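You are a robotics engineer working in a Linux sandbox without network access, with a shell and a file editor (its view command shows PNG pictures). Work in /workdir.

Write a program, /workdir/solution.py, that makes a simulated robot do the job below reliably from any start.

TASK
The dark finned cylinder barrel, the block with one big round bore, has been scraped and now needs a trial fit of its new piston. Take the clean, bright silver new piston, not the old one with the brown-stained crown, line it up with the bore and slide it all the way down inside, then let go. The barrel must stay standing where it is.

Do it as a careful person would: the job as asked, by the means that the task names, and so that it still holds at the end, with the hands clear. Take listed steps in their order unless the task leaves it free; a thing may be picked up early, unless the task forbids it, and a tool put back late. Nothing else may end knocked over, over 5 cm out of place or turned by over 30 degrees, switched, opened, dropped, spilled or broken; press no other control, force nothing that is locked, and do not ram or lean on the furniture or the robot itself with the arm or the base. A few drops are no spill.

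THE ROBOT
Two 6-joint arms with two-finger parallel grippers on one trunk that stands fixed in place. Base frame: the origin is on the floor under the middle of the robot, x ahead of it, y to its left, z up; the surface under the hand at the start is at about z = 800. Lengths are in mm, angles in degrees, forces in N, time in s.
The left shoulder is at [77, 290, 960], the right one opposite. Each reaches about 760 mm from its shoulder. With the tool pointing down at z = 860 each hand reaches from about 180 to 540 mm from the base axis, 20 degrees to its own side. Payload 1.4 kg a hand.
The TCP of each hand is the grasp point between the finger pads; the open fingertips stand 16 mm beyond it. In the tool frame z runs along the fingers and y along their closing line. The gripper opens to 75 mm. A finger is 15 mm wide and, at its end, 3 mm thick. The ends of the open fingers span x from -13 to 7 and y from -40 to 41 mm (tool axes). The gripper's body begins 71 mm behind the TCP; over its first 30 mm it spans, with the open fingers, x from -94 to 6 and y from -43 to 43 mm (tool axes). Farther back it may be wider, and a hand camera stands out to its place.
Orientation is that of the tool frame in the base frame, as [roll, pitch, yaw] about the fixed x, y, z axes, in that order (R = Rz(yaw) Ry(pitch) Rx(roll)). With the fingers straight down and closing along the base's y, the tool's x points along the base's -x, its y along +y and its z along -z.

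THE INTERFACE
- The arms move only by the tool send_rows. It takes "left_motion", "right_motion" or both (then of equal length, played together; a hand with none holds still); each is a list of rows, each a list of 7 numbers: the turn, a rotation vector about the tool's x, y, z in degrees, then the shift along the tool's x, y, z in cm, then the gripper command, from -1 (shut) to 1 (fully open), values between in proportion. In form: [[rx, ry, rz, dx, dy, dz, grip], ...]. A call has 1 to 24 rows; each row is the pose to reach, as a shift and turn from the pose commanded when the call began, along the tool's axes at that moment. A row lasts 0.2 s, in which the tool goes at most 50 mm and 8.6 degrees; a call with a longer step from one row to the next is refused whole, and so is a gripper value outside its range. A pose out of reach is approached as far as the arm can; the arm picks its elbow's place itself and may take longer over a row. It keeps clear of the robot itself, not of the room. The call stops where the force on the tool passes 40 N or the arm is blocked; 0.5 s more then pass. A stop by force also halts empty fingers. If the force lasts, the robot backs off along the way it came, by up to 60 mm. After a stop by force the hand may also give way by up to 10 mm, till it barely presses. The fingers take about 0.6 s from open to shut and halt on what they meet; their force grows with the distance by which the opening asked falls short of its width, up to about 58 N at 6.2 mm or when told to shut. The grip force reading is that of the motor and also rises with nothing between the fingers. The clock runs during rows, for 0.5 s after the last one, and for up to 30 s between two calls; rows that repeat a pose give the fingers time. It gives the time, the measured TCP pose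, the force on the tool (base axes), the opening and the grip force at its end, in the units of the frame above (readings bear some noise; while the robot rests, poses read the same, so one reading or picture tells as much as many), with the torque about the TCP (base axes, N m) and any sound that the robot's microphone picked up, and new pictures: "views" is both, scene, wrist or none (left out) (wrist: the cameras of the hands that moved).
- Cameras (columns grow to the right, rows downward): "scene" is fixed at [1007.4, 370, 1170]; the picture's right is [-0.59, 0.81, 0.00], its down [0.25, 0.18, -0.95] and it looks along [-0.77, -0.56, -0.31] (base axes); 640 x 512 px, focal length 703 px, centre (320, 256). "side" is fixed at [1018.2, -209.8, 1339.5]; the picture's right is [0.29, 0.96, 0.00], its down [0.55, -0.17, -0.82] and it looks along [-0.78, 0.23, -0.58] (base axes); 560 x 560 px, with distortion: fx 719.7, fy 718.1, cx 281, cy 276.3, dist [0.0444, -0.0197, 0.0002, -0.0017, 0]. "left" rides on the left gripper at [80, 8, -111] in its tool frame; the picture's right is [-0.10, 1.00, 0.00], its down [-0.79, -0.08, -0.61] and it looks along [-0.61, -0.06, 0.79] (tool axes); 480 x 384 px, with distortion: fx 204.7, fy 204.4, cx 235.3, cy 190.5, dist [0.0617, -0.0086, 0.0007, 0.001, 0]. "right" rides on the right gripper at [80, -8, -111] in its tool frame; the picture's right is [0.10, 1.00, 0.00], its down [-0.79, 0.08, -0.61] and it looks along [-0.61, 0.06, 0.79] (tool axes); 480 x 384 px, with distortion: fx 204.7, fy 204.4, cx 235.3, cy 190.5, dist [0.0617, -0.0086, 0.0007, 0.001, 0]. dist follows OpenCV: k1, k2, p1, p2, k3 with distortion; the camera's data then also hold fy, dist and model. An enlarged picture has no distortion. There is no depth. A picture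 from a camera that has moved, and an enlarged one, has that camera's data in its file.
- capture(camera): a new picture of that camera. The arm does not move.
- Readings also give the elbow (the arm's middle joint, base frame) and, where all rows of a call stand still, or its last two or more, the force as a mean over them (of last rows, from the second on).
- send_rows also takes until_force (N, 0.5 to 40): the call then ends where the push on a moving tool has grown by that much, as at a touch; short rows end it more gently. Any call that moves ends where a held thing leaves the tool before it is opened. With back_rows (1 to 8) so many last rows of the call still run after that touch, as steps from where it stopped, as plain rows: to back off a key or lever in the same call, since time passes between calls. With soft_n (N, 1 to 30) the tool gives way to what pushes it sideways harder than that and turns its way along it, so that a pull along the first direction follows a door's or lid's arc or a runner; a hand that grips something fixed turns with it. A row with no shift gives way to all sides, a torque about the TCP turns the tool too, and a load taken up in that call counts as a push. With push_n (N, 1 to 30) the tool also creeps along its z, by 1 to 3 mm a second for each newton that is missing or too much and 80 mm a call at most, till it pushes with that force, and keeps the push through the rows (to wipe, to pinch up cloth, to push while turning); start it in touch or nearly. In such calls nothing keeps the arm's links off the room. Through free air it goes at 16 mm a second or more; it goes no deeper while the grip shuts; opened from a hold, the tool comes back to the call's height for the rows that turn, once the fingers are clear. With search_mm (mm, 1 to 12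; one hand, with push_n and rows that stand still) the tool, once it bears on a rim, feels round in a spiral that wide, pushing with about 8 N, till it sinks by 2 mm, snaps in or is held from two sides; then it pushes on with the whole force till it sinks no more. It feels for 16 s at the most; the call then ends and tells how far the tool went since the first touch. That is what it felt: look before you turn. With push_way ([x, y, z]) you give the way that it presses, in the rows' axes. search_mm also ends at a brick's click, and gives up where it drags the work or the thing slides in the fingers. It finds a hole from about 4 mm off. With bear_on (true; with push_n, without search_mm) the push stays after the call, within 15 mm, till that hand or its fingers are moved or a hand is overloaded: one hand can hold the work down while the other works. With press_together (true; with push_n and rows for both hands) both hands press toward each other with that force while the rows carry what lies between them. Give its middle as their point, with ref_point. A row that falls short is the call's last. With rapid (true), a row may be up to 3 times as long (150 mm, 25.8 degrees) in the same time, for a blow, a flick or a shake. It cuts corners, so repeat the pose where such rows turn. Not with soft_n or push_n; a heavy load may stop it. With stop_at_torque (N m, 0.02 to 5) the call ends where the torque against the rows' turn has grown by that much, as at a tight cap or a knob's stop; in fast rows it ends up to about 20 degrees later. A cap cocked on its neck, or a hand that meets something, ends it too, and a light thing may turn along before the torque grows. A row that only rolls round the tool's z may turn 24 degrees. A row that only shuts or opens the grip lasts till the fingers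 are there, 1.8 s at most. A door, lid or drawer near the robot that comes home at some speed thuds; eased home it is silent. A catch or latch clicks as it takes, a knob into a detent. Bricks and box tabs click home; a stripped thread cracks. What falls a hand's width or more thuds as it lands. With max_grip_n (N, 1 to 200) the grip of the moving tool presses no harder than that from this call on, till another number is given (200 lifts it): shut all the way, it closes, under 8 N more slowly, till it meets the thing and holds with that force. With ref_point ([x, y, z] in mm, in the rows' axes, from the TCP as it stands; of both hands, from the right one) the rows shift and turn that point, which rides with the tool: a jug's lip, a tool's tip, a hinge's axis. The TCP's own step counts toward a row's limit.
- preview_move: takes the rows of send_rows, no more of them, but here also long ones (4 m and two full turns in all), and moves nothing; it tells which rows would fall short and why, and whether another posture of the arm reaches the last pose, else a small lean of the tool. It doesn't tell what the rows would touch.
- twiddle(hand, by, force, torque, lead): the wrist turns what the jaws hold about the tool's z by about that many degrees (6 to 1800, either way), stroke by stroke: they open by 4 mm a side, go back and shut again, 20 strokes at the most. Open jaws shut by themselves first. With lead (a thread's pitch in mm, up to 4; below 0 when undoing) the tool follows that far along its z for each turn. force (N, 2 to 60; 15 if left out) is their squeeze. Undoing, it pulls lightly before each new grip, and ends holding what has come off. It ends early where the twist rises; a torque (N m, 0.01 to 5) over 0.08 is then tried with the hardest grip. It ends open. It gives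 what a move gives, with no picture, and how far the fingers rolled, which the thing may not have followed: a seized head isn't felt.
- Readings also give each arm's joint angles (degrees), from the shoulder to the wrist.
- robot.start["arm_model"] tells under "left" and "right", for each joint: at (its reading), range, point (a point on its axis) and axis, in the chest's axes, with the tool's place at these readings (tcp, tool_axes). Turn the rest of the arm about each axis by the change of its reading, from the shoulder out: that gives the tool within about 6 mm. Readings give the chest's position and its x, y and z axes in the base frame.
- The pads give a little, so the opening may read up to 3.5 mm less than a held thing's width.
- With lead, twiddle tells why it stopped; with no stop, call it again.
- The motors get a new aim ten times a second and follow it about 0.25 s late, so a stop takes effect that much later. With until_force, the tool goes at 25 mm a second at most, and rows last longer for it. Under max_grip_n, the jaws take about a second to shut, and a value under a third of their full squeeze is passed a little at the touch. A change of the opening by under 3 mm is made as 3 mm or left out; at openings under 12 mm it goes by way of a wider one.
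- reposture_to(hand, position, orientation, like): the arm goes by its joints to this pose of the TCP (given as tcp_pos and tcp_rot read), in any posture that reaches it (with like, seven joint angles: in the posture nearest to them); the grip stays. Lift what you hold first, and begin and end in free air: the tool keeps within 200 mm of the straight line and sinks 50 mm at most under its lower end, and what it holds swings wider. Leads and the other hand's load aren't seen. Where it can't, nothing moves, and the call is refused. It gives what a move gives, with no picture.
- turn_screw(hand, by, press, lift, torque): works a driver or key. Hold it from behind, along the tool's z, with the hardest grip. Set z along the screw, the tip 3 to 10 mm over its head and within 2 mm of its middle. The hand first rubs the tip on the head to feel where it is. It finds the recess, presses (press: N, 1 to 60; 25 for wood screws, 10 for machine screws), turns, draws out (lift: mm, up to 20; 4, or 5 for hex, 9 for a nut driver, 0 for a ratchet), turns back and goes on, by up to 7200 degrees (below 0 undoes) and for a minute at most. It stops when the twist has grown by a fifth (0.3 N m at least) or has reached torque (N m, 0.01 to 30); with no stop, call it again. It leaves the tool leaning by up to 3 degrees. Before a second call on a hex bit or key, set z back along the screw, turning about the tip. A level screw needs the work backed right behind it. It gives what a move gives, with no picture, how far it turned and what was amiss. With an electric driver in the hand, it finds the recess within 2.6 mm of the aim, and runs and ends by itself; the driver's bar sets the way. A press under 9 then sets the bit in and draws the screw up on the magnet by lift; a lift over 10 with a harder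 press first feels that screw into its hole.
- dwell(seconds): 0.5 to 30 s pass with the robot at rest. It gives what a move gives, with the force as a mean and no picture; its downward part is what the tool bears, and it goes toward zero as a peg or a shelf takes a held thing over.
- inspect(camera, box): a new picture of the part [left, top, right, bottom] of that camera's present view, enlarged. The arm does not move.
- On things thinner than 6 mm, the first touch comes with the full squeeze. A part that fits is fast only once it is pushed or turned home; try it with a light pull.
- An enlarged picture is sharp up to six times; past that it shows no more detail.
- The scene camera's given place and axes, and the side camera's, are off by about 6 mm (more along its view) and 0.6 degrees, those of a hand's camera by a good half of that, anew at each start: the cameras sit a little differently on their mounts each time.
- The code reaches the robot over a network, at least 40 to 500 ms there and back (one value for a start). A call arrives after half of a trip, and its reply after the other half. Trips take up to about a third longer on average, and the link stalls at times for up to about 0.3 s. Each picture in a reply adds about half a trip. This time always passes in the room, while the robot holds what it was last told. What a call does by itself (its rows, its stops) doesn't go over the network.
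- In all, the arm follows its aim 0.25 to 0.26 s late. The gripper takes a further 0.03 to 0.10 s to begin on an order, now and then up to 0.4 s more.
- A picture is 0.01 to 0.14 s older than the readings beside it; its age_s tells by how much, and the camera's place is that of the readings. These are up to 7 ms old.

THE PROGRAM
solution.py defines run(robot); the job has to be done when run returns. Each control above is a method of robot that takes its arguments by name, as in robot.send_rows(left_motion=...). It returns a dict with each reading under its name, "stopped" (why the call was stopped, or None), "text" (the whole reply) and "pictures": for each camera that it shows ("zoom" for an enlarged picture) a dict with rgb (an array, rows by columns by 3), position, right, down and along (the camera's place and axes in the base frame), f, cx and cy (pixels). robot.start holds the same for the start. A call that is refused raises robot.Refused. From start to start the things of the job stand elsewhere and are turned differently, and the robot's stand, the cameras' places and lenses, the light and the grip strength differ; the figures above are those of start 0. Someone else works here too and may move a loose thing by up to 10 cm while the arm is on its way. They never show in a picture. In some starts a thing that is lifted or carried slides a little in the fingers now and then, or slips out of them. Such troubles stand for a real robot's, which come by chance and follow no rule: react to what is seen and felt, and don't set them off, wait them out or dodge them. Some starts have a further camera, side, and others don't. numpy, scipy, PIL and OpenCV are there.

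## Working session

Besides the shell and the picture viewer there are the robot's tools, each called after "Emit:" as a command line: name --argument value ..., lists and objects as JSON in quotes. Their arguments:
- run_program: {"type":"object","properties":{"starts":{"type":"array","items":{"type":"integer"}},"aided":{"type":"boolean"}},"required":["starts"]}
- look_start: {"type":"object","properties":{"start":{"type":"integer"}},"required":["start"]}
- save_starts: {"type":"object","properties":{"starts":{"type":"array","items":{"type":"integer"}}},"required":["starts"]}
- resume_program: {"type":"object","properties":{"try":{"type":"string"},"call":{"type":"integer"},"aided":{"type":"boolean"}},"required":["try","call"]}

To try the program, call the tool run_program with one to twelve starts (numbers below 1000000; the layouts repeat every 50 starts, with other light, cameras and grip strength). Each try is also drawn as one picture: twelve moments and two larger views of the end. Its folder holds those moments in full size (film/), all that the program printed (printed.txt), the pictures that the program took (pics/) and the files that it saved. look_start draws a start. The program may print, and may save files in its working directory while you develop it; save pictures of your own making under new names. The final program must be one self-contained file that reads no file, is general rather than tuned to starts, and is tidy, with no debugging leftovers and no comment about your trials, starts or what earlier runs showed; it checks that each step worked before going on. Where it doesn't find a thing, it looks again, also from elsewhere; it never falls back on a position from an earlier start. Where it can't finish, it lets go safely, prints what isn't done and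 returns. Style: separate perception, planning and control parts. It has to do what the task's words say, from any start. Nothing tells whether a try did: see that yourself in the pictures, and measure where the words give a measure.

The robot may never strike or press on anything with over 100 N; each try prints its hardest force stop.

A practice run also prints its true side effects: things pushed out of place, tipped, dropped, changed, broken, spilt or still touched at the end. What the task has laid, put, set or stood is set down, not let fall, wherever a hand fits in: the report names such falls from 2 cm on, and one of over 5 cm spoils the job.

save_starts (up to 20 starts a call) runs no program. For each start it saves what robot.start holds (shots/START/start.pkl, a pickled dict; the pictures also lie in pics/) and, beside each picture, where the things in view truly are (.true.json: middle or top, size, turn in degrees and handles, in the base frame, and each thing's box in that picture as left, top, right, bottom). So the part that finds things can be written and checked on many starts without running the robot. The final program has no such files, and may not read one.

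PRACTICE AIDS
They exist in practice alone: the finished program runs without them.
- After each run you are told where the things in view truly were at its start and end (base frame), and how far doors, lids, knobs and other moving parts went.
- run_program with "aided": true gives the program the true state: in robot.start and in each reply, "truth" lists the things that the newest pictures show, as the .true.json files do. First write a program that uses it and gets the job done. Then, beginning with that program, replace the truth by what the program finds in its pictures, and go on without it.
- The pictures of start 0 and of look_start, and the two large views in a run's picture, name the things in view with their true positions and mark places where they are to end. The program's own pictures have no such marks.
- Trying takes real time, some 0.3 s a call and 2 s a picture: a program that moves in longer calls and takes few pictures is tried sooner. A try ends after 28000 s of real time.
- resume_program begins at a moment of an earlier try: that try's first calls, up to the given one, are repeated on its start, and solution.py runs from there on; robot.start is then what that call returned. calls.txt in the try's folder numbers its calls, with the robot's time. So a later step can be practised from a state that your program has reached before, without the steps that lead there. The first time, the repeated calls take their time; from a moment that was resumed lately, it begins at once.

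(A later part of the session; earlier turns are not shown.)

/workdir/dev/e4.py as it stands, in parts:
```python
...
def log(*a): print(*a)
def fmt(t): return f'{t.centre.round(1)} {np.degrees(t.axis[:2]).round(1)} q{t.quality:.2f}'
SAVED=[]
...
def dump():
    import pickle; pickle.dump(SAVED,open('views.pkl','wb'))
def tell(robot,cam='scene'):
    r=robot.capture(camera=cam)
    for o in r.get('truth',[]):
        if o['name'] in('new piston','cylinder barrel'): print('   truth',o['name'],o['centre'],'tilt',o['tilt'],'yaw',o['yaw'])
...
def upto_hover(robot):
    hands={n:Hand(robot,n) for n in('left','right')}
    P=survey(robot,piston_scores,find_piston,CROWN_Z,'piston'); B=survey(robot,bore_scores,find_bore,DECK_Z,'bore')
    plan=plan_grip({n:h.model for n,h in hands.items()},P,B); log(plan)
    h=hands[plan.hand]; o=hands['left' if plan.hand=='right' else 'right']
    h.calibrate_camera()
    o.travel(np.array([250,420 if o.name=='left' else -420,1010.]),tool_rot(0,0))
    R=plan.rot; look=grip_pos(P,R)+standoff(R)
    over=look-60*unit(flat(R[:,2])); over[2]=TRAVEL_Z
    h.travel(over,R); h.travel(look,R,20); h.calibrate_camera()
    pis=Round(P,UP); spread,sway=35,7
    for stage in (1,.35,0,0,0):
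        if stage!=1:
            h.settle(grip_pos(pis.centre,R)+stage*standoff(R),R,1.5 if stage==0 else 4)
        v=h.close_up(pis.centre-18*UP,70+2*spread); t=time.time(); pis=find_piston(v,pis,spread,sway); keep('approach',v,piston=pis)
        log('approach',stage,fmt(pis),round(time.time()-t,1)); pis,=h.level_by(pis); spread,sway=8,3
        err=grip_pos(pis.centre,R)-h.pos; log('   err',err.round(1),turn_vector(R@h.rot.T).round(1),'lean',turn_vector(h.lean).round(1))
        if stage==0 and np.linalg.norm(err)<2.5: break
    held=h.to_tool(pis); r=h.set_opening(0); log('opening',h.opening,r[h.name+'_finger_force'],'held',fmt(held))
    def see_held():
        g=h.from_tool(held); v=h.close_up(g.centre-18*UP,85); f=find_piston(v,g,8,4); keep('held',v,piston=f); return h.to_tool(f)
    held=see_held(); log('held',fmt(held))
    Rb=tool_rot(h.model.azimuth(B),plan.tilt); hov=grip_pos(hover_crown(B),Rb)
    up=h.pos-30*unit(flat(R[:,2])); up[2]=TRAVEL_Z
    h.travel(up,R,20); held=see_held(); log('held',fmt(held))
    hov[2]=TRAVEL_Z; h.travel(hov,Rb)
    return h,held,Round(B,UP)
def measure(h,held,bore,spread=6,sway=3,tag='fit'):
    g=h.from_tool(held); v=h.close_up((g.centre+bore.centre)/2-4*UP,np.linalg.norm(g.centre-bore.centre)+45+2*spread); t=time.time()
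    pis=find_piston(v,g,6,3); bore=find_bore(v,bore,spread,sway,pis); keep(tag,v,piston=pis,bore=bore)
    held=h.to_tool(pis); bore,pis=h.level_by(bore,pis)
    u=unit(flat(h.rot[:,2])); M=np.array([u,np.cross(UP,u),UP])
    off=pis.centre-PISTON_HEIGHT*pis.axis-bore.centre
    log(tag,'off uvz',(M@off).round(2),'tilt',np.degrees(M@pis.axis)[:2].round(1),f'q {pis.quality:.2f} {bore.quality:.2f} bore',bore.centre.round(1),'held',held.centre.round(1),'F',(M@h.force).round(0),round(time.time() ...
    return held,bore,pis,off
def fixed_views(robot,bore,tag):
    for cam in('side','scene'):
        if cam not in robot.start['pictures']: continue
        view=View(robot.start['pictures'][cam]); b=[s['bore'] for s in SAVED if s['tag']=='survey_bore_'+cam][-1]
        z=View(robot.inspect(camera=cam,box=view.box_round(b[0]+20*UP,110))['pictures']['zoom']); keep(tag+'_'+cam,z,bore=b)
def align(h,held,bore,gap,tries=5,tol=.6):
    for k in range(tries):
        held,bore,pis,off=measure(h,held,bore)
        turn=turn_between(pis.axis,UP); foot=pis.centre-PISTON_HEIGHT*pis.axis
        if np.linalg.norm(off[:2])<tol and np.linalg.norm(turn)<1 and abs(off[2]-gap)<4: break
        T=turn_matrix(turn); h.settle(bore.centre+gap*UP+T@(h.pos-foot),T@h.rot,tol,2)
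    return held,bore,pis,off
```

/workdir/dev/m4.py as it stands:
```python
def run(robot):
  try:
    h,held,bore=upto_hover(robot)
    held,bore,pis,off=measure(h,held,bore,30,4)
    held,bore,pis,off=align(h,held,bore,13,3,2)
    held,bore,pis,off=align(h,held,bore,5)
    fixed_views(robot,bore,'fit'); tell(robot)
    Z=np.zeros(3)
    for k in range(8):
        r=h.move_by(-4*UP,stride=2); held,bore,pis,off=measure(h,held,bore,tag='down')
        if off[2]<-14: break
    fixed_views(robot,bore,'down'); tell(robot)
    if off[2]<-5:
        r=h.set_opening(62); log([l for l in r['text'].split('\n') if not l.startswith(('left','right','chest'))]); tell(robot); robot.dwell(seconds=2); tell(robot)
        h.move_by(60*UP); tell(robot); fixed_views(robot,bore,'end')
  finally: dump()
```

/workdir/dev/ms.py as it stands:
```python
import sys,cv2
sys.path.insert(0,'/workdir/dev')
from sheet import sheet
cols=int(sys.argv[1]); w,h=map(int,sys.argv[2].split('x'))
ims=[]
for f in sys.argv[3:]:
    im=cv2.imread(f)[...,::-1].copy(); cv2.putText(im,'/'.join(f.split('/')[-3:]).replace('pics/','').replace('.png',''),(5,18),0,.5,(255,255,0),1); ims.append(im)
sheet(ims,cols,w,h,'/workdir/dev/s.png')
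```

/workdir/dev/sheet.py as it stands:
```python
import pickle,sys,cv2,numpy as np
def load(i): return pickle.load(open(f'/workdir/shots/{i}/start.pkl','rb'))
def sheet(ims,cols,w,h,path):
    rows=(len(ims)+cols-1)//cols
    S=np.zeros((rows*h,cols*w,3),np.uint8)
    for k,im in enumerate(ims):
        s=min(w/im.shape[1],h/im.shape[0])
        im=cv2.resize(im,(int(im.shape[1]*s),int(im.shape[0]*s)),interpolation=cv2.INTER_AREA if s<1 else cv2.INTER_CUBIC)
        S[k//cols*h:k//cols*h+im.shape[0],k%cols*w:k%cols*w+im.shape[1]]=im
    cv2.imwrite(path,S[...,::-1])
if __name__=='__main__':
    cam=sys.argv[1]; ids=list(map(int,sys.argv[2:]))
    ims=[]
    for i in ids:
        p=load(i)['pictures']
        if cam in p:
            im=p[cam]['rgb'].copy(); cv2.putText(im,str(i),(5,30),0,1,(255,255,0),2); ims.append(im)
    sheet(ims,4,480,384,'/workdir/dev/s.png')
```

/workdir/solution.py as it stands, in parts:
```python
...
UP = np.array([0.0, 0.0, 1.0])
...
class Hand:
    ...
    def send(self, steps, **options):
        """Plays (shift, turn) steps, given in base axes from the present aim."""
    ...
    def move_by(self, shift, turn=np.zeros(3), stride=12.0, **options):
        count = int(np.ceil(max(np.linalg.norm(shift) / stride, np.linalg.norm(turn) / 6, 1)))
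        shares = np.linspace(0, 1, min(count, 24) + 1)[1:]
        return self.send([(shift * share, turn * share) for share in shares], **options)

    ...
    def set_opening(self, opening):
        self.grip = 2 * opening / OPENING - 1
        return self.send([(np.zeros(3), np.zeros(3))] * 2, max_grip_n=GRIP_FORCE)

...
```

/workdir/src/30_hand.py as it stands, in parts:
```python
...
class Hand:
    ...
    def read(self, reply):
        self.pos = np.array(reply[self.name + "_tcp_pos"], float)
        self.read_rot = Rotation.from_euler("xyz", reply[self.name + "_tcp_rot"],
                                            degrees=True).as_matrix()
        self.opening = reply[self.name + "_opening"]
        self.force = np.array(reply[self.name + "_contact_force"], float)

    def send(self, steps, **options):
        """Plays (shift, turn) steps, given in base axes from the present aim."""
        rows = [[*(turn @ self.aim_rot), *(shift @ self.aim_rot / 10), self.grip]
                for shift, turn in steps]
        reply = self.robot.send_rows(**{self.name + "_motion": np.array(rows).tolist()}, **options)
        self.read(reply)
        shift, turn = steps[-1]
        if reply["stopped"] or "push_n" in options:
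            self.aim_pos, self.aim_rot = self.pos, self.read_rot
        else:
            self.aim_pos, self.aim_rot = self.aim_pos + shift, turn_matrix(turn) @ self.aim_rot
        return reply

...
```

Emit:
run_program --starts '[0]' --aided true

```text
start 0: the program ran to its end; ended at 74 s after 61 calls; force stops 0; side effects: none; picture: runs/009_start0/film.png
truly, at the start (base frame, mm): new piston middle [606.0, -123.0, 820.0], turned 175.0 degrees; dowel pin middle [505.0, 16.0, 888.0], turned 174.0 degrees; cylinder barrel middle [531.0, 28.0, 844.0], turned 174.0 degrees; dowel pin middle [563.0, 58.0, 888.0], turned 174.0 degrees; air filter box middle [684.0, 338.0, 843.0], turned -90.0 degrees
truly, at the end (base frame, mm): new piston middle [594.0, -127.0, 820.0], turned 171.0 degrees; dowel pin middle [505.0, 16.0, 888.0], turned 174.0 degrees; dowel pin middle [563.0, 58.0, 888.0], turned 174.0 degrees; cylinder barrel middle [531.0, 28.0, 844.0], turned 174.0 degrees; petrol bottle middle [782.0, -71.0, 843.0], turned 149.0 degrees; air filter box middle [684.0, 338.0, 843.0], turned -90.0 degrees; bottle cap middle [847.0, 38.0, 843.0], turned 149.0 degrees; large spanner middle [600.0, 525.0, 804.0], turned 144.0 degrees; engine bracket middle [605.0, 548.0, 802.0], turned 144.0 degrees; pressure plate middle [634.0, 445.0, 812.0], turned -90.0 degrees; medium spanner middle [592.0, 597.0, 803.0], turned 136.0 degrees
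4), cost=np.float64(0.0))
fingers [ 1.6  1.2 -4.9] 0.6
approach 1 [ 609.4 -131.8  828.2] [1.7 5.5] q0.76 1.2
   err [ 54.5   6.9 -62.8] [-5.2  1.   0.1] lean [-3.6 -3.4  2.9]
approach 0.35 [ 611.  -127.4  831.2] [0.4 0.2] q0.75 0.1
   err [ 12.2   3.2 -20.1] [-0.4  1.  -0. ] lean [-3.6 -3.8  3. ]
approach 0 [ 611.8 -128.6  831.3] [-0.1 -0.2] q0.76 0.1
   err [-0.1 -0.3 -0.4] [ 0.5 -0.1  0.1] lean [-3.5 -3.6  2.9]
opening 49.0 34.3 held [-2.7 -0.3  2.3] [-36.7  -0.5] q0.76
held [-2.7 -0.1  2.3] [-36.7  -0.5] q0.77
held [  1.3 -12.4   5.7] [-34.2   0.1] q0.13
fit off uvz [12.2  -0.74 49.32] tilt [-1.9 -1.9] q 0.20 0.80 bore [545.1  28.8 873.1] held [-10.  -19.   16.5] F [0. 0. 1.] 1.9
fit off uvz [12.17 -1.09 41.81] tilt [ 0.3 -4.3] q 0.18 0.80 bore [549.8  33.  888. ] held [-21.1 -20.3  15.3] F [0. 0. 1.] 2.0
fit off uvz [23.4  -0.23 23.2 ] tilt [ 0.7 -1.7] q 0.21 0.76 bore [546.5  31.9 883.3] held [-33.9 -23.1  27.2] F [-2.  0. -1.] 1.5
fit off uvz [ 7.85 -3.09 18.18] tilt [-3.2  4.2] q 0.27 0.74 bore [544.5  34.  883.3] held [-40.6 -22.   27.3] F [11.  1.  1.] 1.9
fit off uvz [ 5.66  0.89 19.2 ] tilt [1.1 0.4] q 0.28 0.74 bore [545.7  32.3 882.4] held [-45.2 -21.7  31.1] F [-4.  0. -1.] 1.5
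fit off uvz [-25.59  10.31  -3.73] tilt [ 3.8 -1.5] q 0.31 0.03 bore [562.   30.2 883.4] held [-31.7 -22.7  30.1] F [6. 1. 1.] 1.9
fit off uvz [28.97 -7.55  7.9 ] tilt [-2.   1.3] q 0.26 0.72 bore [546.3  30.9 881.3] held [-37.9 -21.2  41.2] F [-1. -0.  1.] 1.6
fit off uvz [17.   -5.69  5.77] tilt [-3.4 -0.9] q 0.29 0.70 bore [542.8  35.  881.7] held [-49.5 -20.4  50.4] F [ 7. -0.  1.] 2.2
fit off uvz [-21.37  -3.26   4.24] tilt [-2.4  0.8] q 0.28 0.05 bore [548.9  43.3 879.1] held [-37.2 -21.   44.6] F [ 5. -0. -1.] 2.5
   truth new piston [594.0, -127.0, 820.0] tilt 0 yaw 171.0
   truth cylinder barrel [531.0, 28.0, 844.0] tilt 0 yaw 174.0
down off uvz [ 26.74  -1.52 -18.18] tilt [-1.7 -2. ] q 0.21 0.04 bore [514.   15.2 906.5] held [-24.1 -27.2  30.1] F [-1. -1.  2.] 2.7
   truth new piston [594.0, -127.0, 820.0] tilt 0 yaw 171.0
   truth cylinder barrel [531.0, 28.0, 844.0] tilt 0 yaw 174.0
['t: 69.5']
   truth new piston [594.0, -127.0, 820.0] tilt 0 yaw 171.0
   truth cylinder barrel [531.0, 28.0, 844.0] tilt 0 yaw 174.0
   truth new piston [594.0, -127.0, 820.0] tilt 0 yaw 171.0
   truth cylinder barrel [531.0, 28.0, 844.0] tilt 0 yaw 174.0
   truth new piston [594.0, -127.0, 820.0] tilt 0 yaw 171.0
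   truth cylinder barrel [531.0, 28.0, 844.0] tilt 0 yaw 174.0
```

View /workdir/runs/009_start0/film.png

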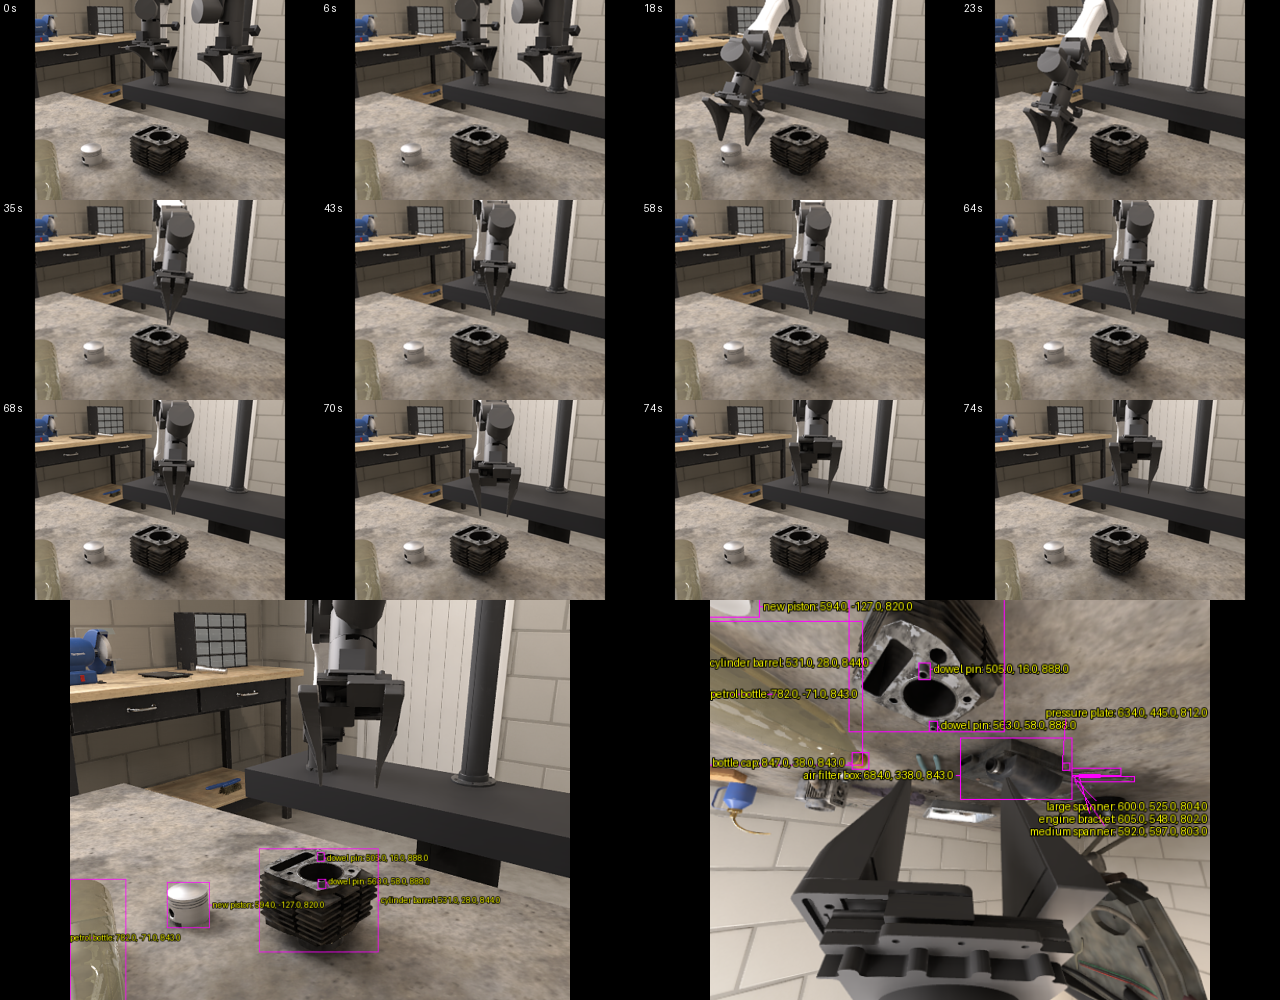

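```bash
cd /workdir && head -22 runs/009_start0/calls.txt; ls runs/009_start0/pics | grep png | head -20; python dev/ms.py 3 480x384 $(ls runs/009_start0/pics/*zoom.png | sed -n 6,11p)
```

```text
1 1.8 s inspect
2 4.4 s inspect
3 5.7 s inspect
4 7.0 s inspect
5 8.1 s inspect
6 11.3 s send_rows
7 13.5 s send_rows
8 15.1 s send_rows
9 15.2 s inspect
10 18.1 s send_rows
11 18.9 s send_rows
12 19.0 s inspect
13 20.1 s send_rows
14 20.9 s send_rows
15 21.0 s inspect
16 23.1 s send_rows
17 23.2 s inspect
18 25.3 s send_rows
19 25.4 s inspect
20 29.9 s send_rows
21 30.0 s inspect
22 32.0 s inspect
000_left.png
000_right.png
000_scene.png
000_side.png
001_zoom.png
002_zoom.png
003_zoom.png
005_zoom.png
006_zoom.png
011_zoom.png
015_zoom.png
018_zoom.png
020_zoom.png
023_zoom.png
026_zoom.png
027_zoom.png
031_zoom.png
034_zoom.png
038_zoom.png
041_zoom.png
```

View /workdir/dev/s.png

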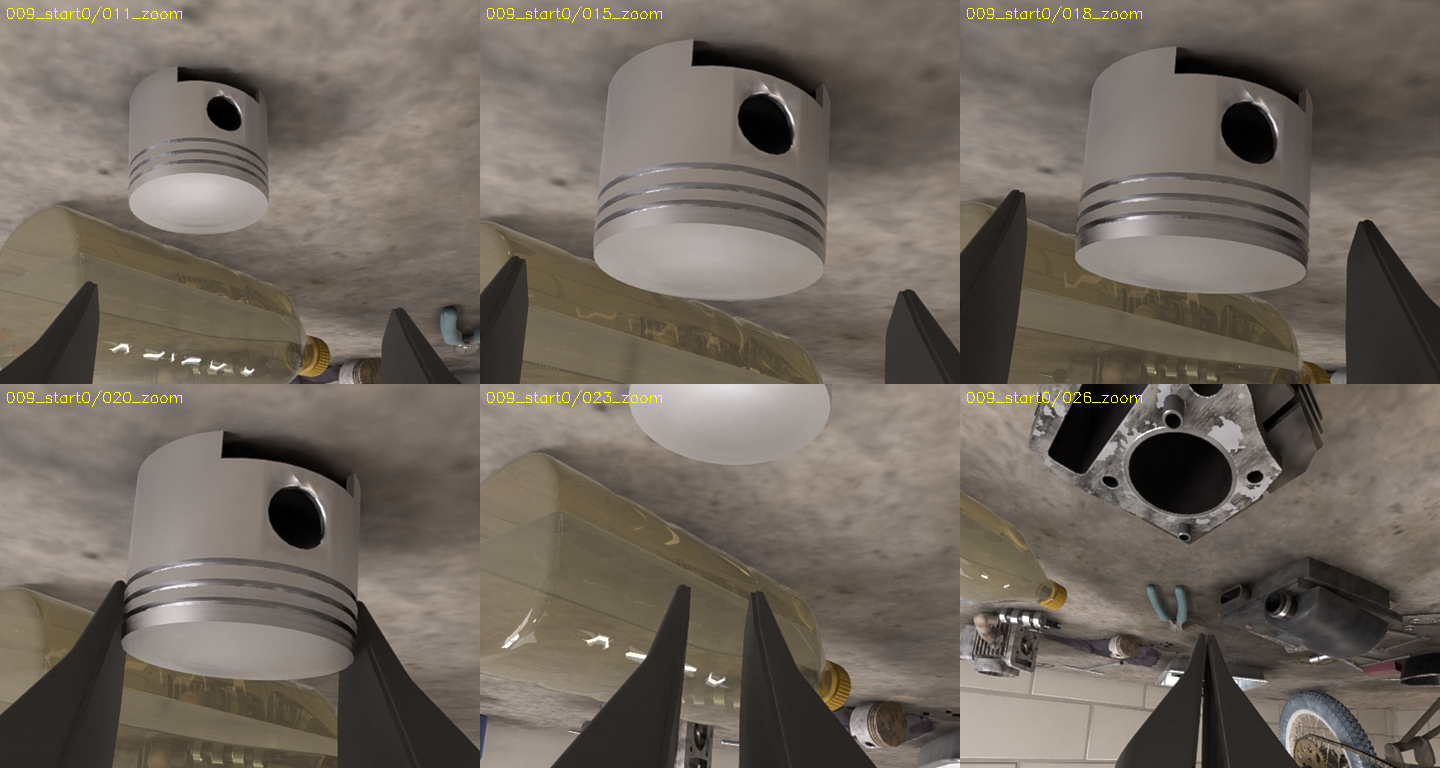

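```bash
cd /workdir && python - <<'E'
p='src/30_hand.py'; s=open(p).read()
s=s.replace("""        self.read(reply)
        shift, turn = steps[-1]
""","""        self.read(reply)
        logreply(self, reply)
        shift, turn = steps[-1]
""")
open(p,'w').write(s)
p='dev/e4.py'; s=open(p).read()
s=s.replace("def fmt(t)","""def logreply(h,r):
    extra=[l for l in r['text'].split('\\n') if l and not l.startswith(('left','right','chest','t:'))]
    if extra or r['stopped']: log('   REPLY t',r['t'],r['stopped'],extra,'pos',h.pos.round(1),'open',h.opening,'F',h.force)
def fmt(t)""")
s=s.replace("""held=see_held(); log('held',fmt(held))
    hov[2]""","""held=see_held(); log('held',fmt(held)); tell(robot)
    if h.opening<45: raise SystemExit
    hov[2]""")
open(p,'w').write(s)
p='dev/m4.py'; s=open(p).read()
s=s.replace("  finally: dump()","  except SystemExit: log('gave up')\n  finally: dump()")
open(p,'w').write(s)
E
cat src/*.py dev/e4.py dev/m4.py > solution.py
```

```text
(no output)
```

Emit:
run_program --starts '[0,1,3]' --aided true

```text
start 0: the program ran to its end; ended at 32 s after 18 calls; force stops 0; side effects: none; picture: runs/010_start0/film.png
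truly, at the start (base frame, mm): new piston middle [606.0, -123.0, 820.0], turned 175.0 degrees; dowel pin middle [505.0, 16.0, 888.0], turned 174.0 degrees; cylinder barrel middle [531.0, 28.0, 844.0], turned 174.0 degrees; dowel pin middle [563.0, 58.0, 888.0], turned 174.0 degrees; air filter box middle [684.0, 338.0, 843.0], turned -90.0 degrees
truly, at the end (base frame, mm): new piston middle [601.0, -144.0, 820.0], turned 176.0 degrees; cylinder bore top [534.0, 37.0, 800.0], turned -156.0 degrees; dowel pin middle [505.0, 16.0, 888.0], turned 174.0 degrees; cylinder barrel middle [531.0, 28.0, 844.0], turned 174.0 degrees; dowel pin middle [563.0, 58.0, 888.0], turned 174.0 degrees; petrol bottle middle [782.0, -71.0, 843.0], turned 149.0 degrees; bottle cap middle [847.0, 38.0, 843.0], turned 149.0 degrees; large spanner middle [600.0, 525.0, 804.0], turned 144.0 degrees; engine bracket middle [605.0, 548.0, 802.0], turned 144.0 degrees; pressure plate middle [634.0, 445.0, 812.0], turned -90.0 degrees; medium spanner middle [592.0, 597.0, 803.0], turned 136.0 degrees
piston side [ 607.5 -119.3  845. ] [-0.  -0.2] q0.75
piston scene [ 618.1 -126.9  848.3] [-0.3  0.4] q0.72
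bore side [532.8  41.2 891.9] [ 0.1 -0.2] q0.82
bore scene [541.3  28.9 894.3] [-0.5  0.3] q0.78
Plan(hand='right', tilt=np.float64(40.0), azimuth=np.float64(18.42383167049155), cost=np.float64(0.0))
fingers [ 1.6  1.2 -4.9] 0.6
approach 1 [ 609.5 -131.4  828.2] [1.7 5.5] q0.76 1.7
   err [ 54.6   7.  -62.7] [-5.3  1.2  0.1] lean [-3.6 -3.3  3. ]
approach 0.35 [ 611.5 -128.3  830.8] [0.3 0.1] q0.76 0.2
   err [ 12.2   2.1 -21.2] [-0.8  1.  -0.1] lean [-3.6 -3.7  3. ]
approach 0 [ 611.9 -128.5  831.3] [-0.  -0.1] q0.76 0.2
   err [ 1.1 -1.1 -0.1] [ 0.1 -0.1  0. ] lean [-3.5 -3.6  2.9]
opening 49.0 34.3 held [-3.6 -1.4  2.6] [-36.7  -0.1] q0.76
held [-1.8 -0.1  2. ] [-36.8  -0.2] q0.76
   REPLY t 28.6 stopped in row 7 (right hand): the held thing left the tool; the commanded pose is now the measured one ['stopped in row 7 (right hand): the held thing left the tool; the commanded pose is now the measured one'] pos [ 586.1 -136.2  928.2] open 9.0 F [ 0.3  1.  -0.5]
held [-4.7  1.9 -2.6] [-35.7   1.7] q0.15
   truth new piston [601.0, -144.0, 820.0] tilt 0 yaw 176.0
   truth cylinder barrel [531.0, 28.0, 844.0] tilt 0 yaw 174.0
gave up

start 1: the program ran to its end; ended at 76 s after 63 calls; force stops 0; side effects: new piston is still touched; picture: runs/010_start1/film.png
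truly, at the start (base frame, mm): new piston middle [494.0, -30.0, 820.0], turned -72.0 degrees; cylinder bore top [626.0, 151.0, 800.0], turned -119.0 degrees; dowel pin middle [616.0, 117.0, 888.0], turned -149.0 degrees; dowel pin middle [636.0, 185.0, 888.0], turned -148.0 degrees; cylinder barrel middle [629.0, 142.0, 844.0], turned -149.0 degrees; air filter box middle [734.0, 338.0, 843.0], turned -90.0 degrees
truly, at the end (base frame, mm): new piston middle [638.0, 147.0, 908.0], turned -49.0 degrees; cylinder bore top [626.0, 151.0, 800.0], turned -119.0 degrees; dowel pin middle [616.0, 117.0, 888.0], turned -149.0 degrees; dowel pin middle [636.0, 185.0, 888.0], turned -149.0 degrees; cylinder barrel middle [629.0, 142.0, 844.0], turned -149.0 degrees; air filter box middle [734.0, 338.0, 843.0], turned -90.0 degrees; bottle cap middle [897.0, 38.0, 843.0], turned 149.0 degrees; pliers middle [920.0, 220.0, 808.0], turned 38.0 degrees; petrol bottle middle [832.0, -71.0, 843.0], turned 149.0 degrees; pressure plate middle [684.0, 445.0, 812.0], turned -90.0 degrees; pipe-handled hammer middle [846.0, 405.0, 813.0], turned -96.0 degrees; large spanner middle [650.0, 525.0, 804.0], turned 144.0 degrees; engine bracket middle [655.0, 548.0, 802.0], turned 144.0 degrees; tommy bar middle [717.0, 553.0, 804.0], turned -71.0 degrees; deep socket middle [758.0, 544.0, 811.0], turned -100.0 degrees
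.0] tilt 2 yaw -72.0
   truth cylinder barrel [629.0, 142.0, 844.0] tilt 0 yaw -149.0
fit off uvz [-14.01 -18.14  29.41] tilt [-0.1 -0.1] q 0.72 0.81 bore [626.5 149.6 897.8] held [-0.5 -0.1  1.7] F [-1. -0. -0.] 0.8
fit off uvz [-13.65 -18.01  29.18] tilt [-0.  -0.1] q 0.69 0.82 bore [626.1 149.7 898.2] held [-0.5  0.   1.5] F [-1. -0. -0.] 0.2
fit off uvz [-0.69  0.16  8.08] tilt [0.8 0.3] q 0.69 0.79 bore [626.4 149.7 898.5] held [-0.5  0.   1.5] F [ 4. -1.  1.] 0.3
fit off uvz [-1.01  1.    7.65] tilt [0.7 0.2] q 0.69 0.79 bore [626.3 149.2 898.7] held [-0.5  0.   1.5] F [ 1.  0. -2.] 0.2
fit off uvz [ 0.12  1.28 14.46] tilt [-0.3  0.1] q 0.70 0.81 bore [625.9 148.9 896.9] held [-0.5 -0.   1.5] F [14. -0.  0.] 0.1
fit off uvz [-1.01  1.78  8.54] tilt [-0.1 -0.1] q 0.70 0.79 bore [625.7 147.  897.8] held [-0.5  0.   1.5] F [-10.   1.  -2.] 0.5
fit off uvz [0.83 0.85 9.16] tilt [-0.4 -0.1] q 0.70 0.80 bore [625.5 146.6 897.5] held [-0.5  0.   1.5] F [-5. -0. -1.] 0.2
fit off uvz [-0.06  0.62  3.48] tilt [ 0.1 -0.3] q 0.71 0.76 bore [625.6 146.6 897.6] held [-0.5  0.   1.5] F [-5.  1. -1.] 0.1
fit off uvz [ 0.27 -0.28  3.64] tilt [ 0.1 -0.1] q 0.70 0.78 bore [625.5 147.  897.8] held [-0.5  0.   1.5] F [-3. -1. -1.] 0.2
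   truth new piston [627.0, 150.0, 911.0] tilt 0 yaw -49.0
   truth cylinder barrel [629.0, 142.0, 844.0] tilt 0 yaw -149.0
down off uvz [ 0.77 -0.39  3.2 ] tilt [ 0.1 -0. ] q 0.70 0.79 bore [625.3 146.7 898. ] held [-0.5  0.   1.5] F [1. 1. 0.] 0.2
down off uvz [ 3.46 -0.31  0.01] tilt [-0.4  0. ] q 0.69 0.83 bore [625.4 146.6 898.1] held [-0.5  0.   1.5] F [5. 1. 3.] 0.2
down off uvz [ 6.06 -0.24  0.06] tilt [-1.1  0.1] q 0.71 0.83 bore [625.5 146.8 898.1] held [-0.5  0.1  1.5] F [ 4. -0.  2.] 0.2
down off uvz [ 7.66 -0.21  0.15] tilt [-1.5  0.1] q 0.71 0.83 bore [625.3 146.1 897.8] held [-0.5  0.   1.5] F [4. 1. 4.] 0.3
down off uvz [ 9.86 -0.12  0.21] tilt [-2.4 -0. ] q 0.72 0.89 bore [625.3 146.3 897.4] held [-0.5  0.   1.5] F [ 5. -1.  4.] 0.2
down off uvz [11.22 -0.12  0.29] tilt [-3. -0.] q 0.71 0.83 bore [625.3 146.2 897.6] held [-0.5  0.   1.5] F [5. 1. 5.] 0.2
down off uvz [11.54 -0.14  0.38] tilt [-3.5 -0.1] q 0.71 0.89 bore [625.3 146.5 897.4] held [-0.5  0.   1.5] F [5. 1. 6.] 0.2
down off uvz [12.43 -0.18  0.41] tilt [-3.7 -0. ] q 0.71 0.83 bore [625.1 146.3 897.2] held [-0.5  0.   1.5] F [2. 1. 6.] 0.2
   truth new piston [638.0, 147.0, 908.0] tilt 4 yaw -49.0
   truth cylinder barrel [629.0, 142.0, 844.0] tilt 0 yaw -149.0

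start 3: the program ran to its end; ended at 49 s after 27 calls; force stops 0; side effects: none; picture: runs/010_start3/film.png
truly, at the start (base frame, mm): new piston middle [467.0, -11.0, 820.0], turned 73.0 degrees; cylinder bore top [494.0, 133.0, 800.0], turned 77.0 degrees; dowel pin middle [495.0, 169.0, 888.0], turned 47.0 degrees; dowel pin middle [493.0, 97.0, 888.0], turned 47.0 degrees; cylinder barrel middle [488.0, 141.0, 844.0], turned 47.0 degrees
truly, at the end (base frame, mm): new piston middle [412.0, 18.0, 820.0], turned 72.0 degrees; cylinder bore top [494.0, 133.0, 800.0], turned 77.0 degrees; dowel pin middle [493.0, 97.0, 888.0], turned 47.0 degrees; cylinder barrel middle [488.0, 141.0, 844.0], turned 47.0 degrees; dowel pin middle [495.0, 169.0, 888.0], turned 47.0 degrees; petrol bottle middle [832.0, -71.0, 843.0], turned 149.0 degrees
piston side [472.4  -6.  834.7] [-0.3  0.2] q0.80
piston scene [471.5 -19.2 835.4] [-0.2  0.6] q0.73
bore side [496.5 138.5 880.9] [-0.2  0.2] q0.86
bore scene [501.8 129.3 882. ] [-0.1  0.6] q0.70
Plan(hand='right', tilt=np.float64(42.0), azimuth=np.float64(35.35832903826732), cost=np.float64(2.0))
fingers [-1.3  0.7 -9.6] 0.56
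approach 1 [445.    9.  878.5] [3.1 9.1] q0.21 3.3
   err [12.3 43.8 -5.9] [-8.7  2.7  0.2] lean [-4.2 -7.8  3.8]
approach 0.35 [431.    7.8 907.8] [2.5 1.6] q0.22 2.3
   err [-2.4  5.7  2.9] [-1.7  2.3  0.2] lean [ -4.1 -10.7   3.8]
approach 0 [424.3   8.5 914.6] [-2.6  2.2] q0.21 2.2
   err [-6.5  0.7  6.5] [-2.2 -2.6 -0. ] lean [-6.7 -9.9  5.8]
approach 0 [431.8  11.7 928.9] [5.6 0.5] q0.24 2.2
   err [ 6.9  4.1 16. ] [-0.5  5.5  0. ] lean [ -4.3 -14.8   4.4]
approach 0 [441.3  25.5 934.8] [3.6 2.8] q0.25 2.7
   err [11.3 14.6  6.9] [-2.6  3.8  0. ] lean [ -4.2 -19.4   4.7]
opening 0.0 8.2 held [-20.5   5.4  10.8] [-41.7  -0.1] q0.25
held [-11.1  -0.7  12.6] [-46.6  -2.3] q0.24
held [-17.6   0.7  32.2] [-46.4  -1.7] q0.27
   truth new piston [412.0, 18.0, 820.0] tilt 0 yaw 72.0
   truth cylinder barrel [488.0, 141.0, 844.0] tilt 0 yaw 47.0
gave up
```

```bash
cd /workdir && cat >> dev/e4.py <<'E'
import pickle,os
TRACE=[]
_lr=logreply
def logreply(h,r):
    _lr(h,r); TRACE.append(dict(t=r['t'],name=h.name,pos=h.pos,rot=h.read_rot,q=r[h.name+'_joint angles'],F=h.force,T=r[h.name+'_wrist_torque'],prev_aim=(h.aim_pos,h.aim_rot),stopped=r['stopped'])); h.t=r['t']
_dump=dump
def dump():
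    _dump(); pickle.dump(TRACE,open('trace.pkl','wb'))
def checkpoint(name,h,held,bore):
    d={k:v for k,v in h.__dict__.items() if k not in('robot','model','camera')}
    pickle.dump(dict(h=d,model=h.model.__dict__,camera=h.camera.__dict__,held=held.__dict__,bore=bore.__dict__,saved=[s for s in SAVED if s['tag'].startswith('survey')]),open(f'ck_{name}.pkl','wb')); log('checkpoint',name,'t',h.t)
def restore(robot,path):
    d=pickle.load(open('/workdir/runs/'+path,'rb'))
    def mk(c,dd):
        o=c.__new__(c); o.__dict__.update(dd); return o
    h=mk(Hand,d['h']); h.robot=robot; h.model=mk(ArmModel,d['model']); h.camera=mk(View,d['camera']); SAVED.extend(d['saved'])
    p=h.pos; h.read(robot.start); log('restored; differs by',(h.pos-p).round(1))
    return h,mk(Round,d['held']),mk(Round,d['bore'])
E
cat > dev/m5.py <<'E'
def run(robot):
  try:
    h,held,bore=upto_hover(robot)
    held,bore,pis,off=measure(h,held,bore,30,4)
    held,bore,pis,off=align(h,held,bore,13,3,2); checkpoint('a',h,held,bore)
    held,bore,pis,off=align(h,held,bore,4); checkpoint('b',h,held,bore)
    fixed_views(robot,bore,'fit'); tell(robot)
    Z=np.zeros(3)
    r=h.send([(Z,Z)]*3,push_n=6,search_mm=4,push_way=list(-UP@h.aim_rot))
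    held,bore,pis,off=measure(h,held,bore,tag='down')
    fixed_views(robot,bore,'down'); tell(robot)
    if off[2]<-5:
        r=h.set_opening(62); tell(robot); robot.dwell(seconds=2); tell(robot)
        h.move_by(60*UP); tell(robot); fixed_views(robot,bore,'end')
  except SystemExit: log('gave up')
  finally: dump()
E
cat src/*.py dev/e4.py dev/m5.py > solution.py; head -22 runs/010_start1/printed.txt
```

```text
piston side [478.9 -46.6 845.9] [0.4 0.5] q0.70
piston scene [500.6 -10.7 841.8] [-0.3 -0.1] q0.59
bore side [614.5 138.3 887.1] [0.3 0.3] q0.86
bore scene [628.9 164.  889.5] [-0.4 -0.1] q0.78
Plan(hand='left', tilt=np.float64(40.0), azimuth=np.float64(-39.31648450605304), cost=np.float64(0.0))
fingers [-2.  -0.2 -2.4] 0.59
approach 1 [490.9 -39.8 851.1] [-1.2  2.7] q0.75 1.6
   err [ 48.1 -24.6 -44. ] [-2.9 -1.8 -0.3] lean [-1.1  2.7  0.9]
approach 0.35 [490.9 -35.7 849. ] [ 0.1 -0.2] q0.77 0.2
   err [ 12.7  -6.2 -20.9] [-0.1  0.6 -0. ] lean [-1.   2.5  0.8]
approach 0 [491.7 -35.9 849. ] [-0.2  0.3] q0.76 0.1
   err [ 0.9 -0.1 -0.7] [-0.3  0.   0. ] lean [-1.1  2.9  0.9]
opening 49.2 32.5 held [-3.2  0.5  3.2] [-36.7   0.2] q0.76
held [-0.6  0.   1.7] [-37.   -0.1] q0.81
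held [-0.6  0.   1.7] [-36.9  -0.2] q0.74
   truth new piston [468.0, -10.0, 919.0] tilt 2 yaw -72.0
   truth cylinder barrel [629.0, 142.0, 844.0] tilt 0 yaw -149.0
fit off uvz [-14.01 -18.14  29.41] tilt [-0.1 -0.1] q 0.72 0.81 bore [626.5 149.6 897.8] held [-0.5 -0.1  1.7] F [-1. -0. -0.] 0.8
fit off uvz [-13.65 -18.01  29.18] tilt [-0.  -0.1] q 0.69 0.82 bore [626.1 149.7 898.2] held [-0.5  0.   1.5] F [-1. -0. -0.] 0.2
fit off uvz [-0.69  0.16  8.08] tilt [0.8 0.3] q 0.69 0.79 bore [626.4 149.7 898.5] held [-0.5  0.   1.5] F [ 4. -1.  1.] 0.3
fit off uvz [-1.01  1.    7.65] tilt [0.7 0.2] q 0.69 0.79 bore [626.3 149.2 898.7] held [-0.5  0.   1.5] F [ 1.  0. -2.] 0.2
fit off uvz [ 0.12  1.28 14.46] tilt [-0.3  0.1] q 0.70 0.81 bore [625.9 148.9 896.9] held [-0.5 -0.   1.5] F [14. -0.  0.] 0.1
```

Emit:
run_program --starts '[1,6,7]' --aided true

```text
start 1: the program ran to its end; ended at 69 s after 50 calls; force stops 0; side effects: new piston is still touched; picture: runs/011_start1/film.png
truly, at the start (base frame, mm): new piston middle [494.0, -30.0, 820.0], turned -72.0 degrees; cylinder bore top [626.0, 151.0, 800.0], turned -119.0 degrees; dowel pin middle [616.0, 117.0, 888.0], turned -149.0 degrees; dowel pin middle [636.0, 185.0, 888.0], turned -148.0 degrees; cylinder barrel middle [629.0, 142.0, 844.0], turned -149.0 degrees; air filter box middle [734.0, 338.0, 843.0], turned -90.0 degrees
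truly, at the end (base frame, mm): new piston middle [636.0, 146.0, 907.0], turned -50.0 degrees; cylinder bore top [626.0, 151.0, 804.0], turned -119.0 degrees; dowel pin middle [647.0, 179.0, 893.0], turned -149.0 degrees; dowel pin middle [626.0, 111.0, 890.0], turned -149.0 degrees; cylinder barrel middle [634.0, 139.0, 846.0], turned -149.0 degrees; air filter box middle [734.0, 338.0, 843.0], turned -90.0 degrees; bottle cap middle [897.0, 38.0, 843.0], turned 149.0 degrees; pliers middle [920.0, 220.0, 808.0], turned 38.0 degrees; petrol bottle middle [832.0, -71.0, 843.0], turned 149.0 degrees; pressure plate middle [684.0, 445.0, 812.0], turned -90.0 degrees; pipe-handled hammer middle [846.0, 405.0, 813.0], turned -96.0 degrees; large spanner middle [650.0, 525.0, 804.0], turned 144.0 degrees; engine bracket middle [655.0, 548.0, 802.0], turned 144.0 degrees; tommy bar middle [717.0, 553.0, 804.0], turned -71.0 degrees; deep socket middle [758.0, 544.0, 811.0], turned -100.0 degrees
e scene [628.9 164.  889.5] [-0.4 -0.1] q0.78
Plan(hand='left', tilt=np.float64(40.0), azimuth=np.float64(-39.31648450605304), cost=np.float64(0.0))
fingers [-2.  -0.2 -2.4] 0.59
approach 1 [490.7 -39.9 851.1] [-1.3  2.7] q0.75 1.5
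   err [ 47.3 -24.8 -44.4] [-3.1 -1.4 -0.3] lean [-1.   2.7  0.9]
approach 0.35 [491.7 -35.9 849.3] [-0.  0.] q0.78 0.2
   err [ 14.3  -5.9 -20.6] [ 0.3 -0.1  0.2] lean [-1.   2.8  0.9]
approach 0 [491.8 -35.7 849. ] [-0.1 -0. ] q0.76 0.2
   err [ 0.4  0.5 -0.5] [ 0.  -0.   0.1] lean [-1.   2.8  0.8]
opening 49.2 32.5 held [-2.7  0.7  2.5] [-36.8  -0.1] q0.76
held [-0.9  0.1  2.1] [-37.  -0.] q0.81
held [-0.9  0.1  2.1] [-36.9  -0. ] q0.76
   truth new piston [468.0, -10.0, 919.0] tilt 2 yaw -72.0
   truth cylinder barrel [629.0, 142.0, 844.0] tilt 0 yaw -149.0
fit off uvz [-14.14 -17.27  29.44] tilt [0.1 0.1] q 0.72 0.82 bore [626.3 148.  897.3] held [-0.7 -0.1  1.9] F [-10.  -0.  -5.] 0.8
fit off uvz [-13.64 -17.15  29.12] tilt [0.1 0. ] q 0.70 0.82 bore [625.8 148.2 897.7] held [-0.7  0.   1.9] F [-10.  -0.  -5.] 0.2
fit off uvz [-1.81 -0.67  4.39] tilt [0.9 0.1] q 0.68 0.75 bore [627.4 149.4 899.1] held [-0.8  0.   1.9] F [12. -0.  2.] 0.5
fit off uvz [ 0.12 -0.45 10.75] tilt [0.5 0.1] q 0.69 0.80 bore [626.3 149.8 898.9] held [-0.7  0.1  1.9] F [-1. -0. -4.] 0.2
checkpoint a t 42.2
fit off uvz [ 0.16 -0.41 10.92] tilt [0.4 0.1] q 0.66 0.80 bore [626.3 149.8 898.7] held [-0.8  0.   1.9] F [-1. -0. -4.] 0.3
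fit off uvz [ 0.27 -0.28  9.21] tilt [-0.6 -0. ] q 0.71 0.81 bore [626.2 149.8 898.2] held [-0.8  0.   1.9] F [-1. -0. -2.] 0.2
fit off uvz [0.81 0.05 6.21] tilt [-0.4 -0.1] q 0.72 0.80 bore [626.6 149.7 898.9] held [-0.8  0.1  1.9] F [-13.  -2.  -4.] 0.2
fit off uvz [0.93 1.25 2.92] tilt [-0.1 -0.1] q 0.70 0.78 bore [626.6 150.  897.8] held [-0.8  0.1  1.9] F [1. 0. 0.] 0.1
fit off uvz [3.16 0.47 1.9 ] tilt [-2.6 -1.8] q 0.71 0.57 bore [626.2 151.6 898.5] held [-0.8  0.   1.9] F [ 5. -0.  0.] 0.5
checkpoint b t 57.5
   truth new piston [625.0, 152.0, 910.0] tilt 4 yaw -50.0
   truth cylinder barrel [629.0, 142.0, 844.0] tilt 0 yaw -149.0
   REPLY t 65.6 None ['the left tool went since the first touch: [8.5, -5.6, -1.7]'] pos [634.1 147.  934.4] open 49.2 F [ 2.2 -0.8  8.5]
down off uvz [11.67 -2.75  1.74] tilt [-5.4 -0.9] q 0.61 0.07 bore [628.7 152.1 894.1] held [-0.5 -0.   1.6] F [ 2. -0.  8.] 0.9
   truth new piston [636.0, 146.0, 907.0] tilt 3 yaw -50.0
   truth cylinder barrel [634.0, 139.0, 846.0] tilt 8 yaw -149.0

start 6: the program ran to its end; ended at 59 s after 55 calls; force stops 0; side effects: none; picture: runs/011_start6/film.png
truly, at the start (base frame, mm): new piston middle [414.0, -158.0, 820.0], turned 162.0 degrees; cylinder bore top [454.0, 41.0, 800.0], turned -12.0 degrees; dowel pin middle [418.0, 41.0, 888.0], turned -42.0 degrees; cylinder barrel middle [462.0, 47.0, 844.0], turned -42.0 degrees; dowel pin middle [490.0, 41.0, 888.0], turned -42.0 degrees; air filter box middle [684.0, 288.0, 843.0], turned -90.0 degrees
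truly, at the end (base frame, mm): new piston middle [437.0, 65.0, 908.0], turned -178.0 degrees; cylinder bore top [454.0, 41.0, 800.0], turned -12.0 degrees; dowel pin middle [418.0, 41.0, 888.0], turned -42.0 degrees; dowel pin middle [490.0, 41.0, 888.0], turned -42.0 degrees; cylinder barrel middle [462.0, 47.0, 844.0], turned -42.0 degrees; air filter box middle [684.0, 288.0, 843.0], turned -90.0 degrees; petrol bottle middle [782.0, -121.0, 843.0], turned 149.0 degrees
9 -0.8  0.4] [ 0.2 -0.3  0.3] lean [ 1.4  3.2 -1.1]
opening 49.4 34.7 held [-4.2  0.2  2.6] [-36.8  -0.4] q0.75
held [-2.3 -0.   1.4] [-37.    0.1] q0.81
held [-2.4 -0.   1.5] [-37.    0.1] q0.74
   truth new piston [391.0, -131.0, 916.0] tilt 2 yaw 162.0
   truth cylinder barrel [462.0, 47.0, 844.0] tilt 0 yaw -42.0
fit off uvz [-9.61  5.35 22.57] tilt [ 1.6 -0. ] q 0.79 0.87 bore [455.1  33.  898.6] held [-2.2 -0.1  1.4] F [ 3.  1. -0.] 1.0
fit off uvz [-9.31  5.29 22.41] tilt [ 1.6 -0.1] q 0.75 0.87 bore [455.   33.1 898.8] held [-2.3 -0.1  1.4] F [ 3.  1. -0.] 0.2
fit off uvz [ 0.73  1.81 16.38] tilt [-0.7  0.1] q 0.76 0.86 bore [453.6  32.  898.3] held [-2.3 -0.   1.4] F [0. 1. 1.] 0.2
checkpoint a t 30.7
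fit off uvz [ 0.67  1.46 16.34] tilt [-0.8  0.2] q 0.77 0.85 bore [453.8  32.2 898.3] held [-2.2 -0.1  1.3] F [0. 1. 1.] 0.2
fit off uvz [ 2.33 -0.71  1.24] tilt [-2.1  2.4] q 0.79 0.50 bore [451.7  32.3 899.2] held [-2.2 -0.   1.3] F [-2.  0. -1.] 0.7
fit off uvz [-7.84  0.61  8.28] tilt [-0.1 -0.9] q 0.75 0.66 bore [458.7  27.9 893.7] held [-2.3 -0.   1.3] F [-8.  1. -3.] 0.2
fit off uvz [ 6.26 -2.75  1.93] tilt [ 1.5 -1.7] q 0.76 0.85 bore [455.1  33.3 897.8] held [-2.2 -0.   1.3] F [ 0. -0.  1.] 0.2
fit off uvz [ 30.93  -7.05 -23.57] tilt [2.5 0.1] q 0.77 0.10 bore [431.4  58.2 922.6] held [-2.2 -0.   1.2] F [6. 0. 1.] 0.7
checkpoint b t 42.3
   truth new piston [431.0, 65.0, 935.0] tilt 1 yaw -179.0
   truth cylinder barrel [462.0, 47.0, 844.0] tilt 0 yaw -42.0
   REPLY t 52.0 stopped in row 3 (left hand): it sank and bears again, or is held from two sides; the commanded pose is now the measured one ['the left tool went since the first touch: [-2.0, 4.3, -6.8]', 'stopped in row 3 (left hand): it sank and bears again, or is held from two sides; the commanded pose is now the measured one'] pos [427.9  61.1 937.6] open 49.1 F [0.2 0.7 0.7]
down off uvz [ 25.89  -0.59 -37.28] tilt [-3.1 -1.8] q 0.73 0.25 bore [410.5  73.3 937.7] held [-2.4  0.   1.3] F [-0.  1.  1.] 0.6
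   truth new piston [434.0, 66.0, 909.0] tilt 8 yaw -178.0
   truth cylinder barrel [462.0, 47.0, 844.0] tilt 0 yaw -42.0
   truth new piston [437.0, 65.0, 908.0] tilt 0 yaw -178.0
   truth cylinder barrel [462.0, 47.0, 844.0] tilt 0 yaw -42.0
   truth new piston [437.0, 65.0, 908.0] tilt 0 yaw -178.0
   truth cylinder barrel [462.0, 47.0, 844.0] tilt 0 yaw -42.0
   truth new piston [437.0, 65.0, 908.0] tilt 0 yaw -178.0
   truth cylinder barrel [462.0, 47.0, 844.0] tilt 0 yaw -42.0

start 7: the program ran to its end; ended at 52 s after 28 calls; force stops 0; side effects: none; picture: runs/011_start7/film.png
truly, at the start (base frame, mm): new piston middle [436.0, -34.0, 820.0], turned -130.0 degrees; cylinder bore top [520.0, 140.0, 800.0], turned -27.0 degrees; dowel pin middle [485.0, 149.0, 888.0], turned -57.0 degrees; cylinder barrel middle [529.0, 144.0, 844.0], turned -57.0 degrees; dowel pin middle [555.0, 131.0, 888.0], turned -57.0 degrees
truly, at the end (base frame, mm): new piston middle [502.0, 39.0, 820.0], turned -123.0 degrees; cylinder bore top [520.0, 140.0, 800.0], turned -27.0 degrees; dowel pin middle [485.0, 149.0, 888.0], turned -57.0 degrees; cylinder barrel middle [529.0, 144.0, 844.0], turned -57.0 degrees; dowel pin middle [555.0, 131.0, 888.0], turned -57.0 degrees; petrol bottle middle [832.0, -71.0, 843.0], turned 149.0 degrees
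piston side [442.8 -18.  845.2] [-0.3 -0.3] q0.76
piston scene [444.7 -23.6 833.1] [-0.5  0. ] q0.65
bore side [523.8 150.2 888.2] [-0.2 -0.2] q0.86
bore scene [524.5 154.7 880.7] [-0.5  0.2] q0.62
Plan(hand='left', tilt=np.float64(40.0), azimuth=np.float64(-40.00886700792818), cost=np.float64(0.0))
fingers [ 3.6  1.7 -1.6] 0.56
approach 1 [420.3  -5.3 866.9] [ 9.4 -1.7] q0.11 2.8
   err [ 19.9 -20.1 -21.5] [ 1.4  9.3 -0.9] lean [-3.6 -8.4  2.9]
approach 0.35 [425.7  -2.8 887.8] [-0.7 -2.8] q0.07 1.8
   err [14.3 -6.3 -1.2] [ 3. -1. -0.] lean [-1.4 -9.6  1.4]
approach 0 [424.1 -14.  903.3] [-0.8  2.6] q0.12 2.7
   err [ -2.1 -12.   15.5] [-2.8 -0.7  0. ] lean [-2.6 -7.3  2.3]
approach 0 [419.7 -23.7 911.3] [-0.8  1.4] q0.12 2.5
   err [-5.9 -6.5  5.4] [-1.  -0.5  0.1] lean [-3.1 -5.8  2.6]
approach 0 [429.2 -18.7 926.3] [ 1.1 -1.2] q0.14 2.3
   err [ 9.4  6.3 14.7] [1.4 1.2 0.2] lean [-2.9 -7.4  2.5]
opening 0.0 9.3 held [-15.2  10.8  -6.7] [-38.2  -0.3] q0.14
held [-22.6  23.2  -3.1] [-41.7  -1.5] q0.14
held [-20.2  23.8  -6.3] [-43.9   0.3] q0.19
   truth new piston [502.0, 39.0, 820.0] tilt 0 yaw -123.0
   truth cylinder barrel [529.0, 144.0, 844.0] tilt 0 yaw -57.0
gave up
```

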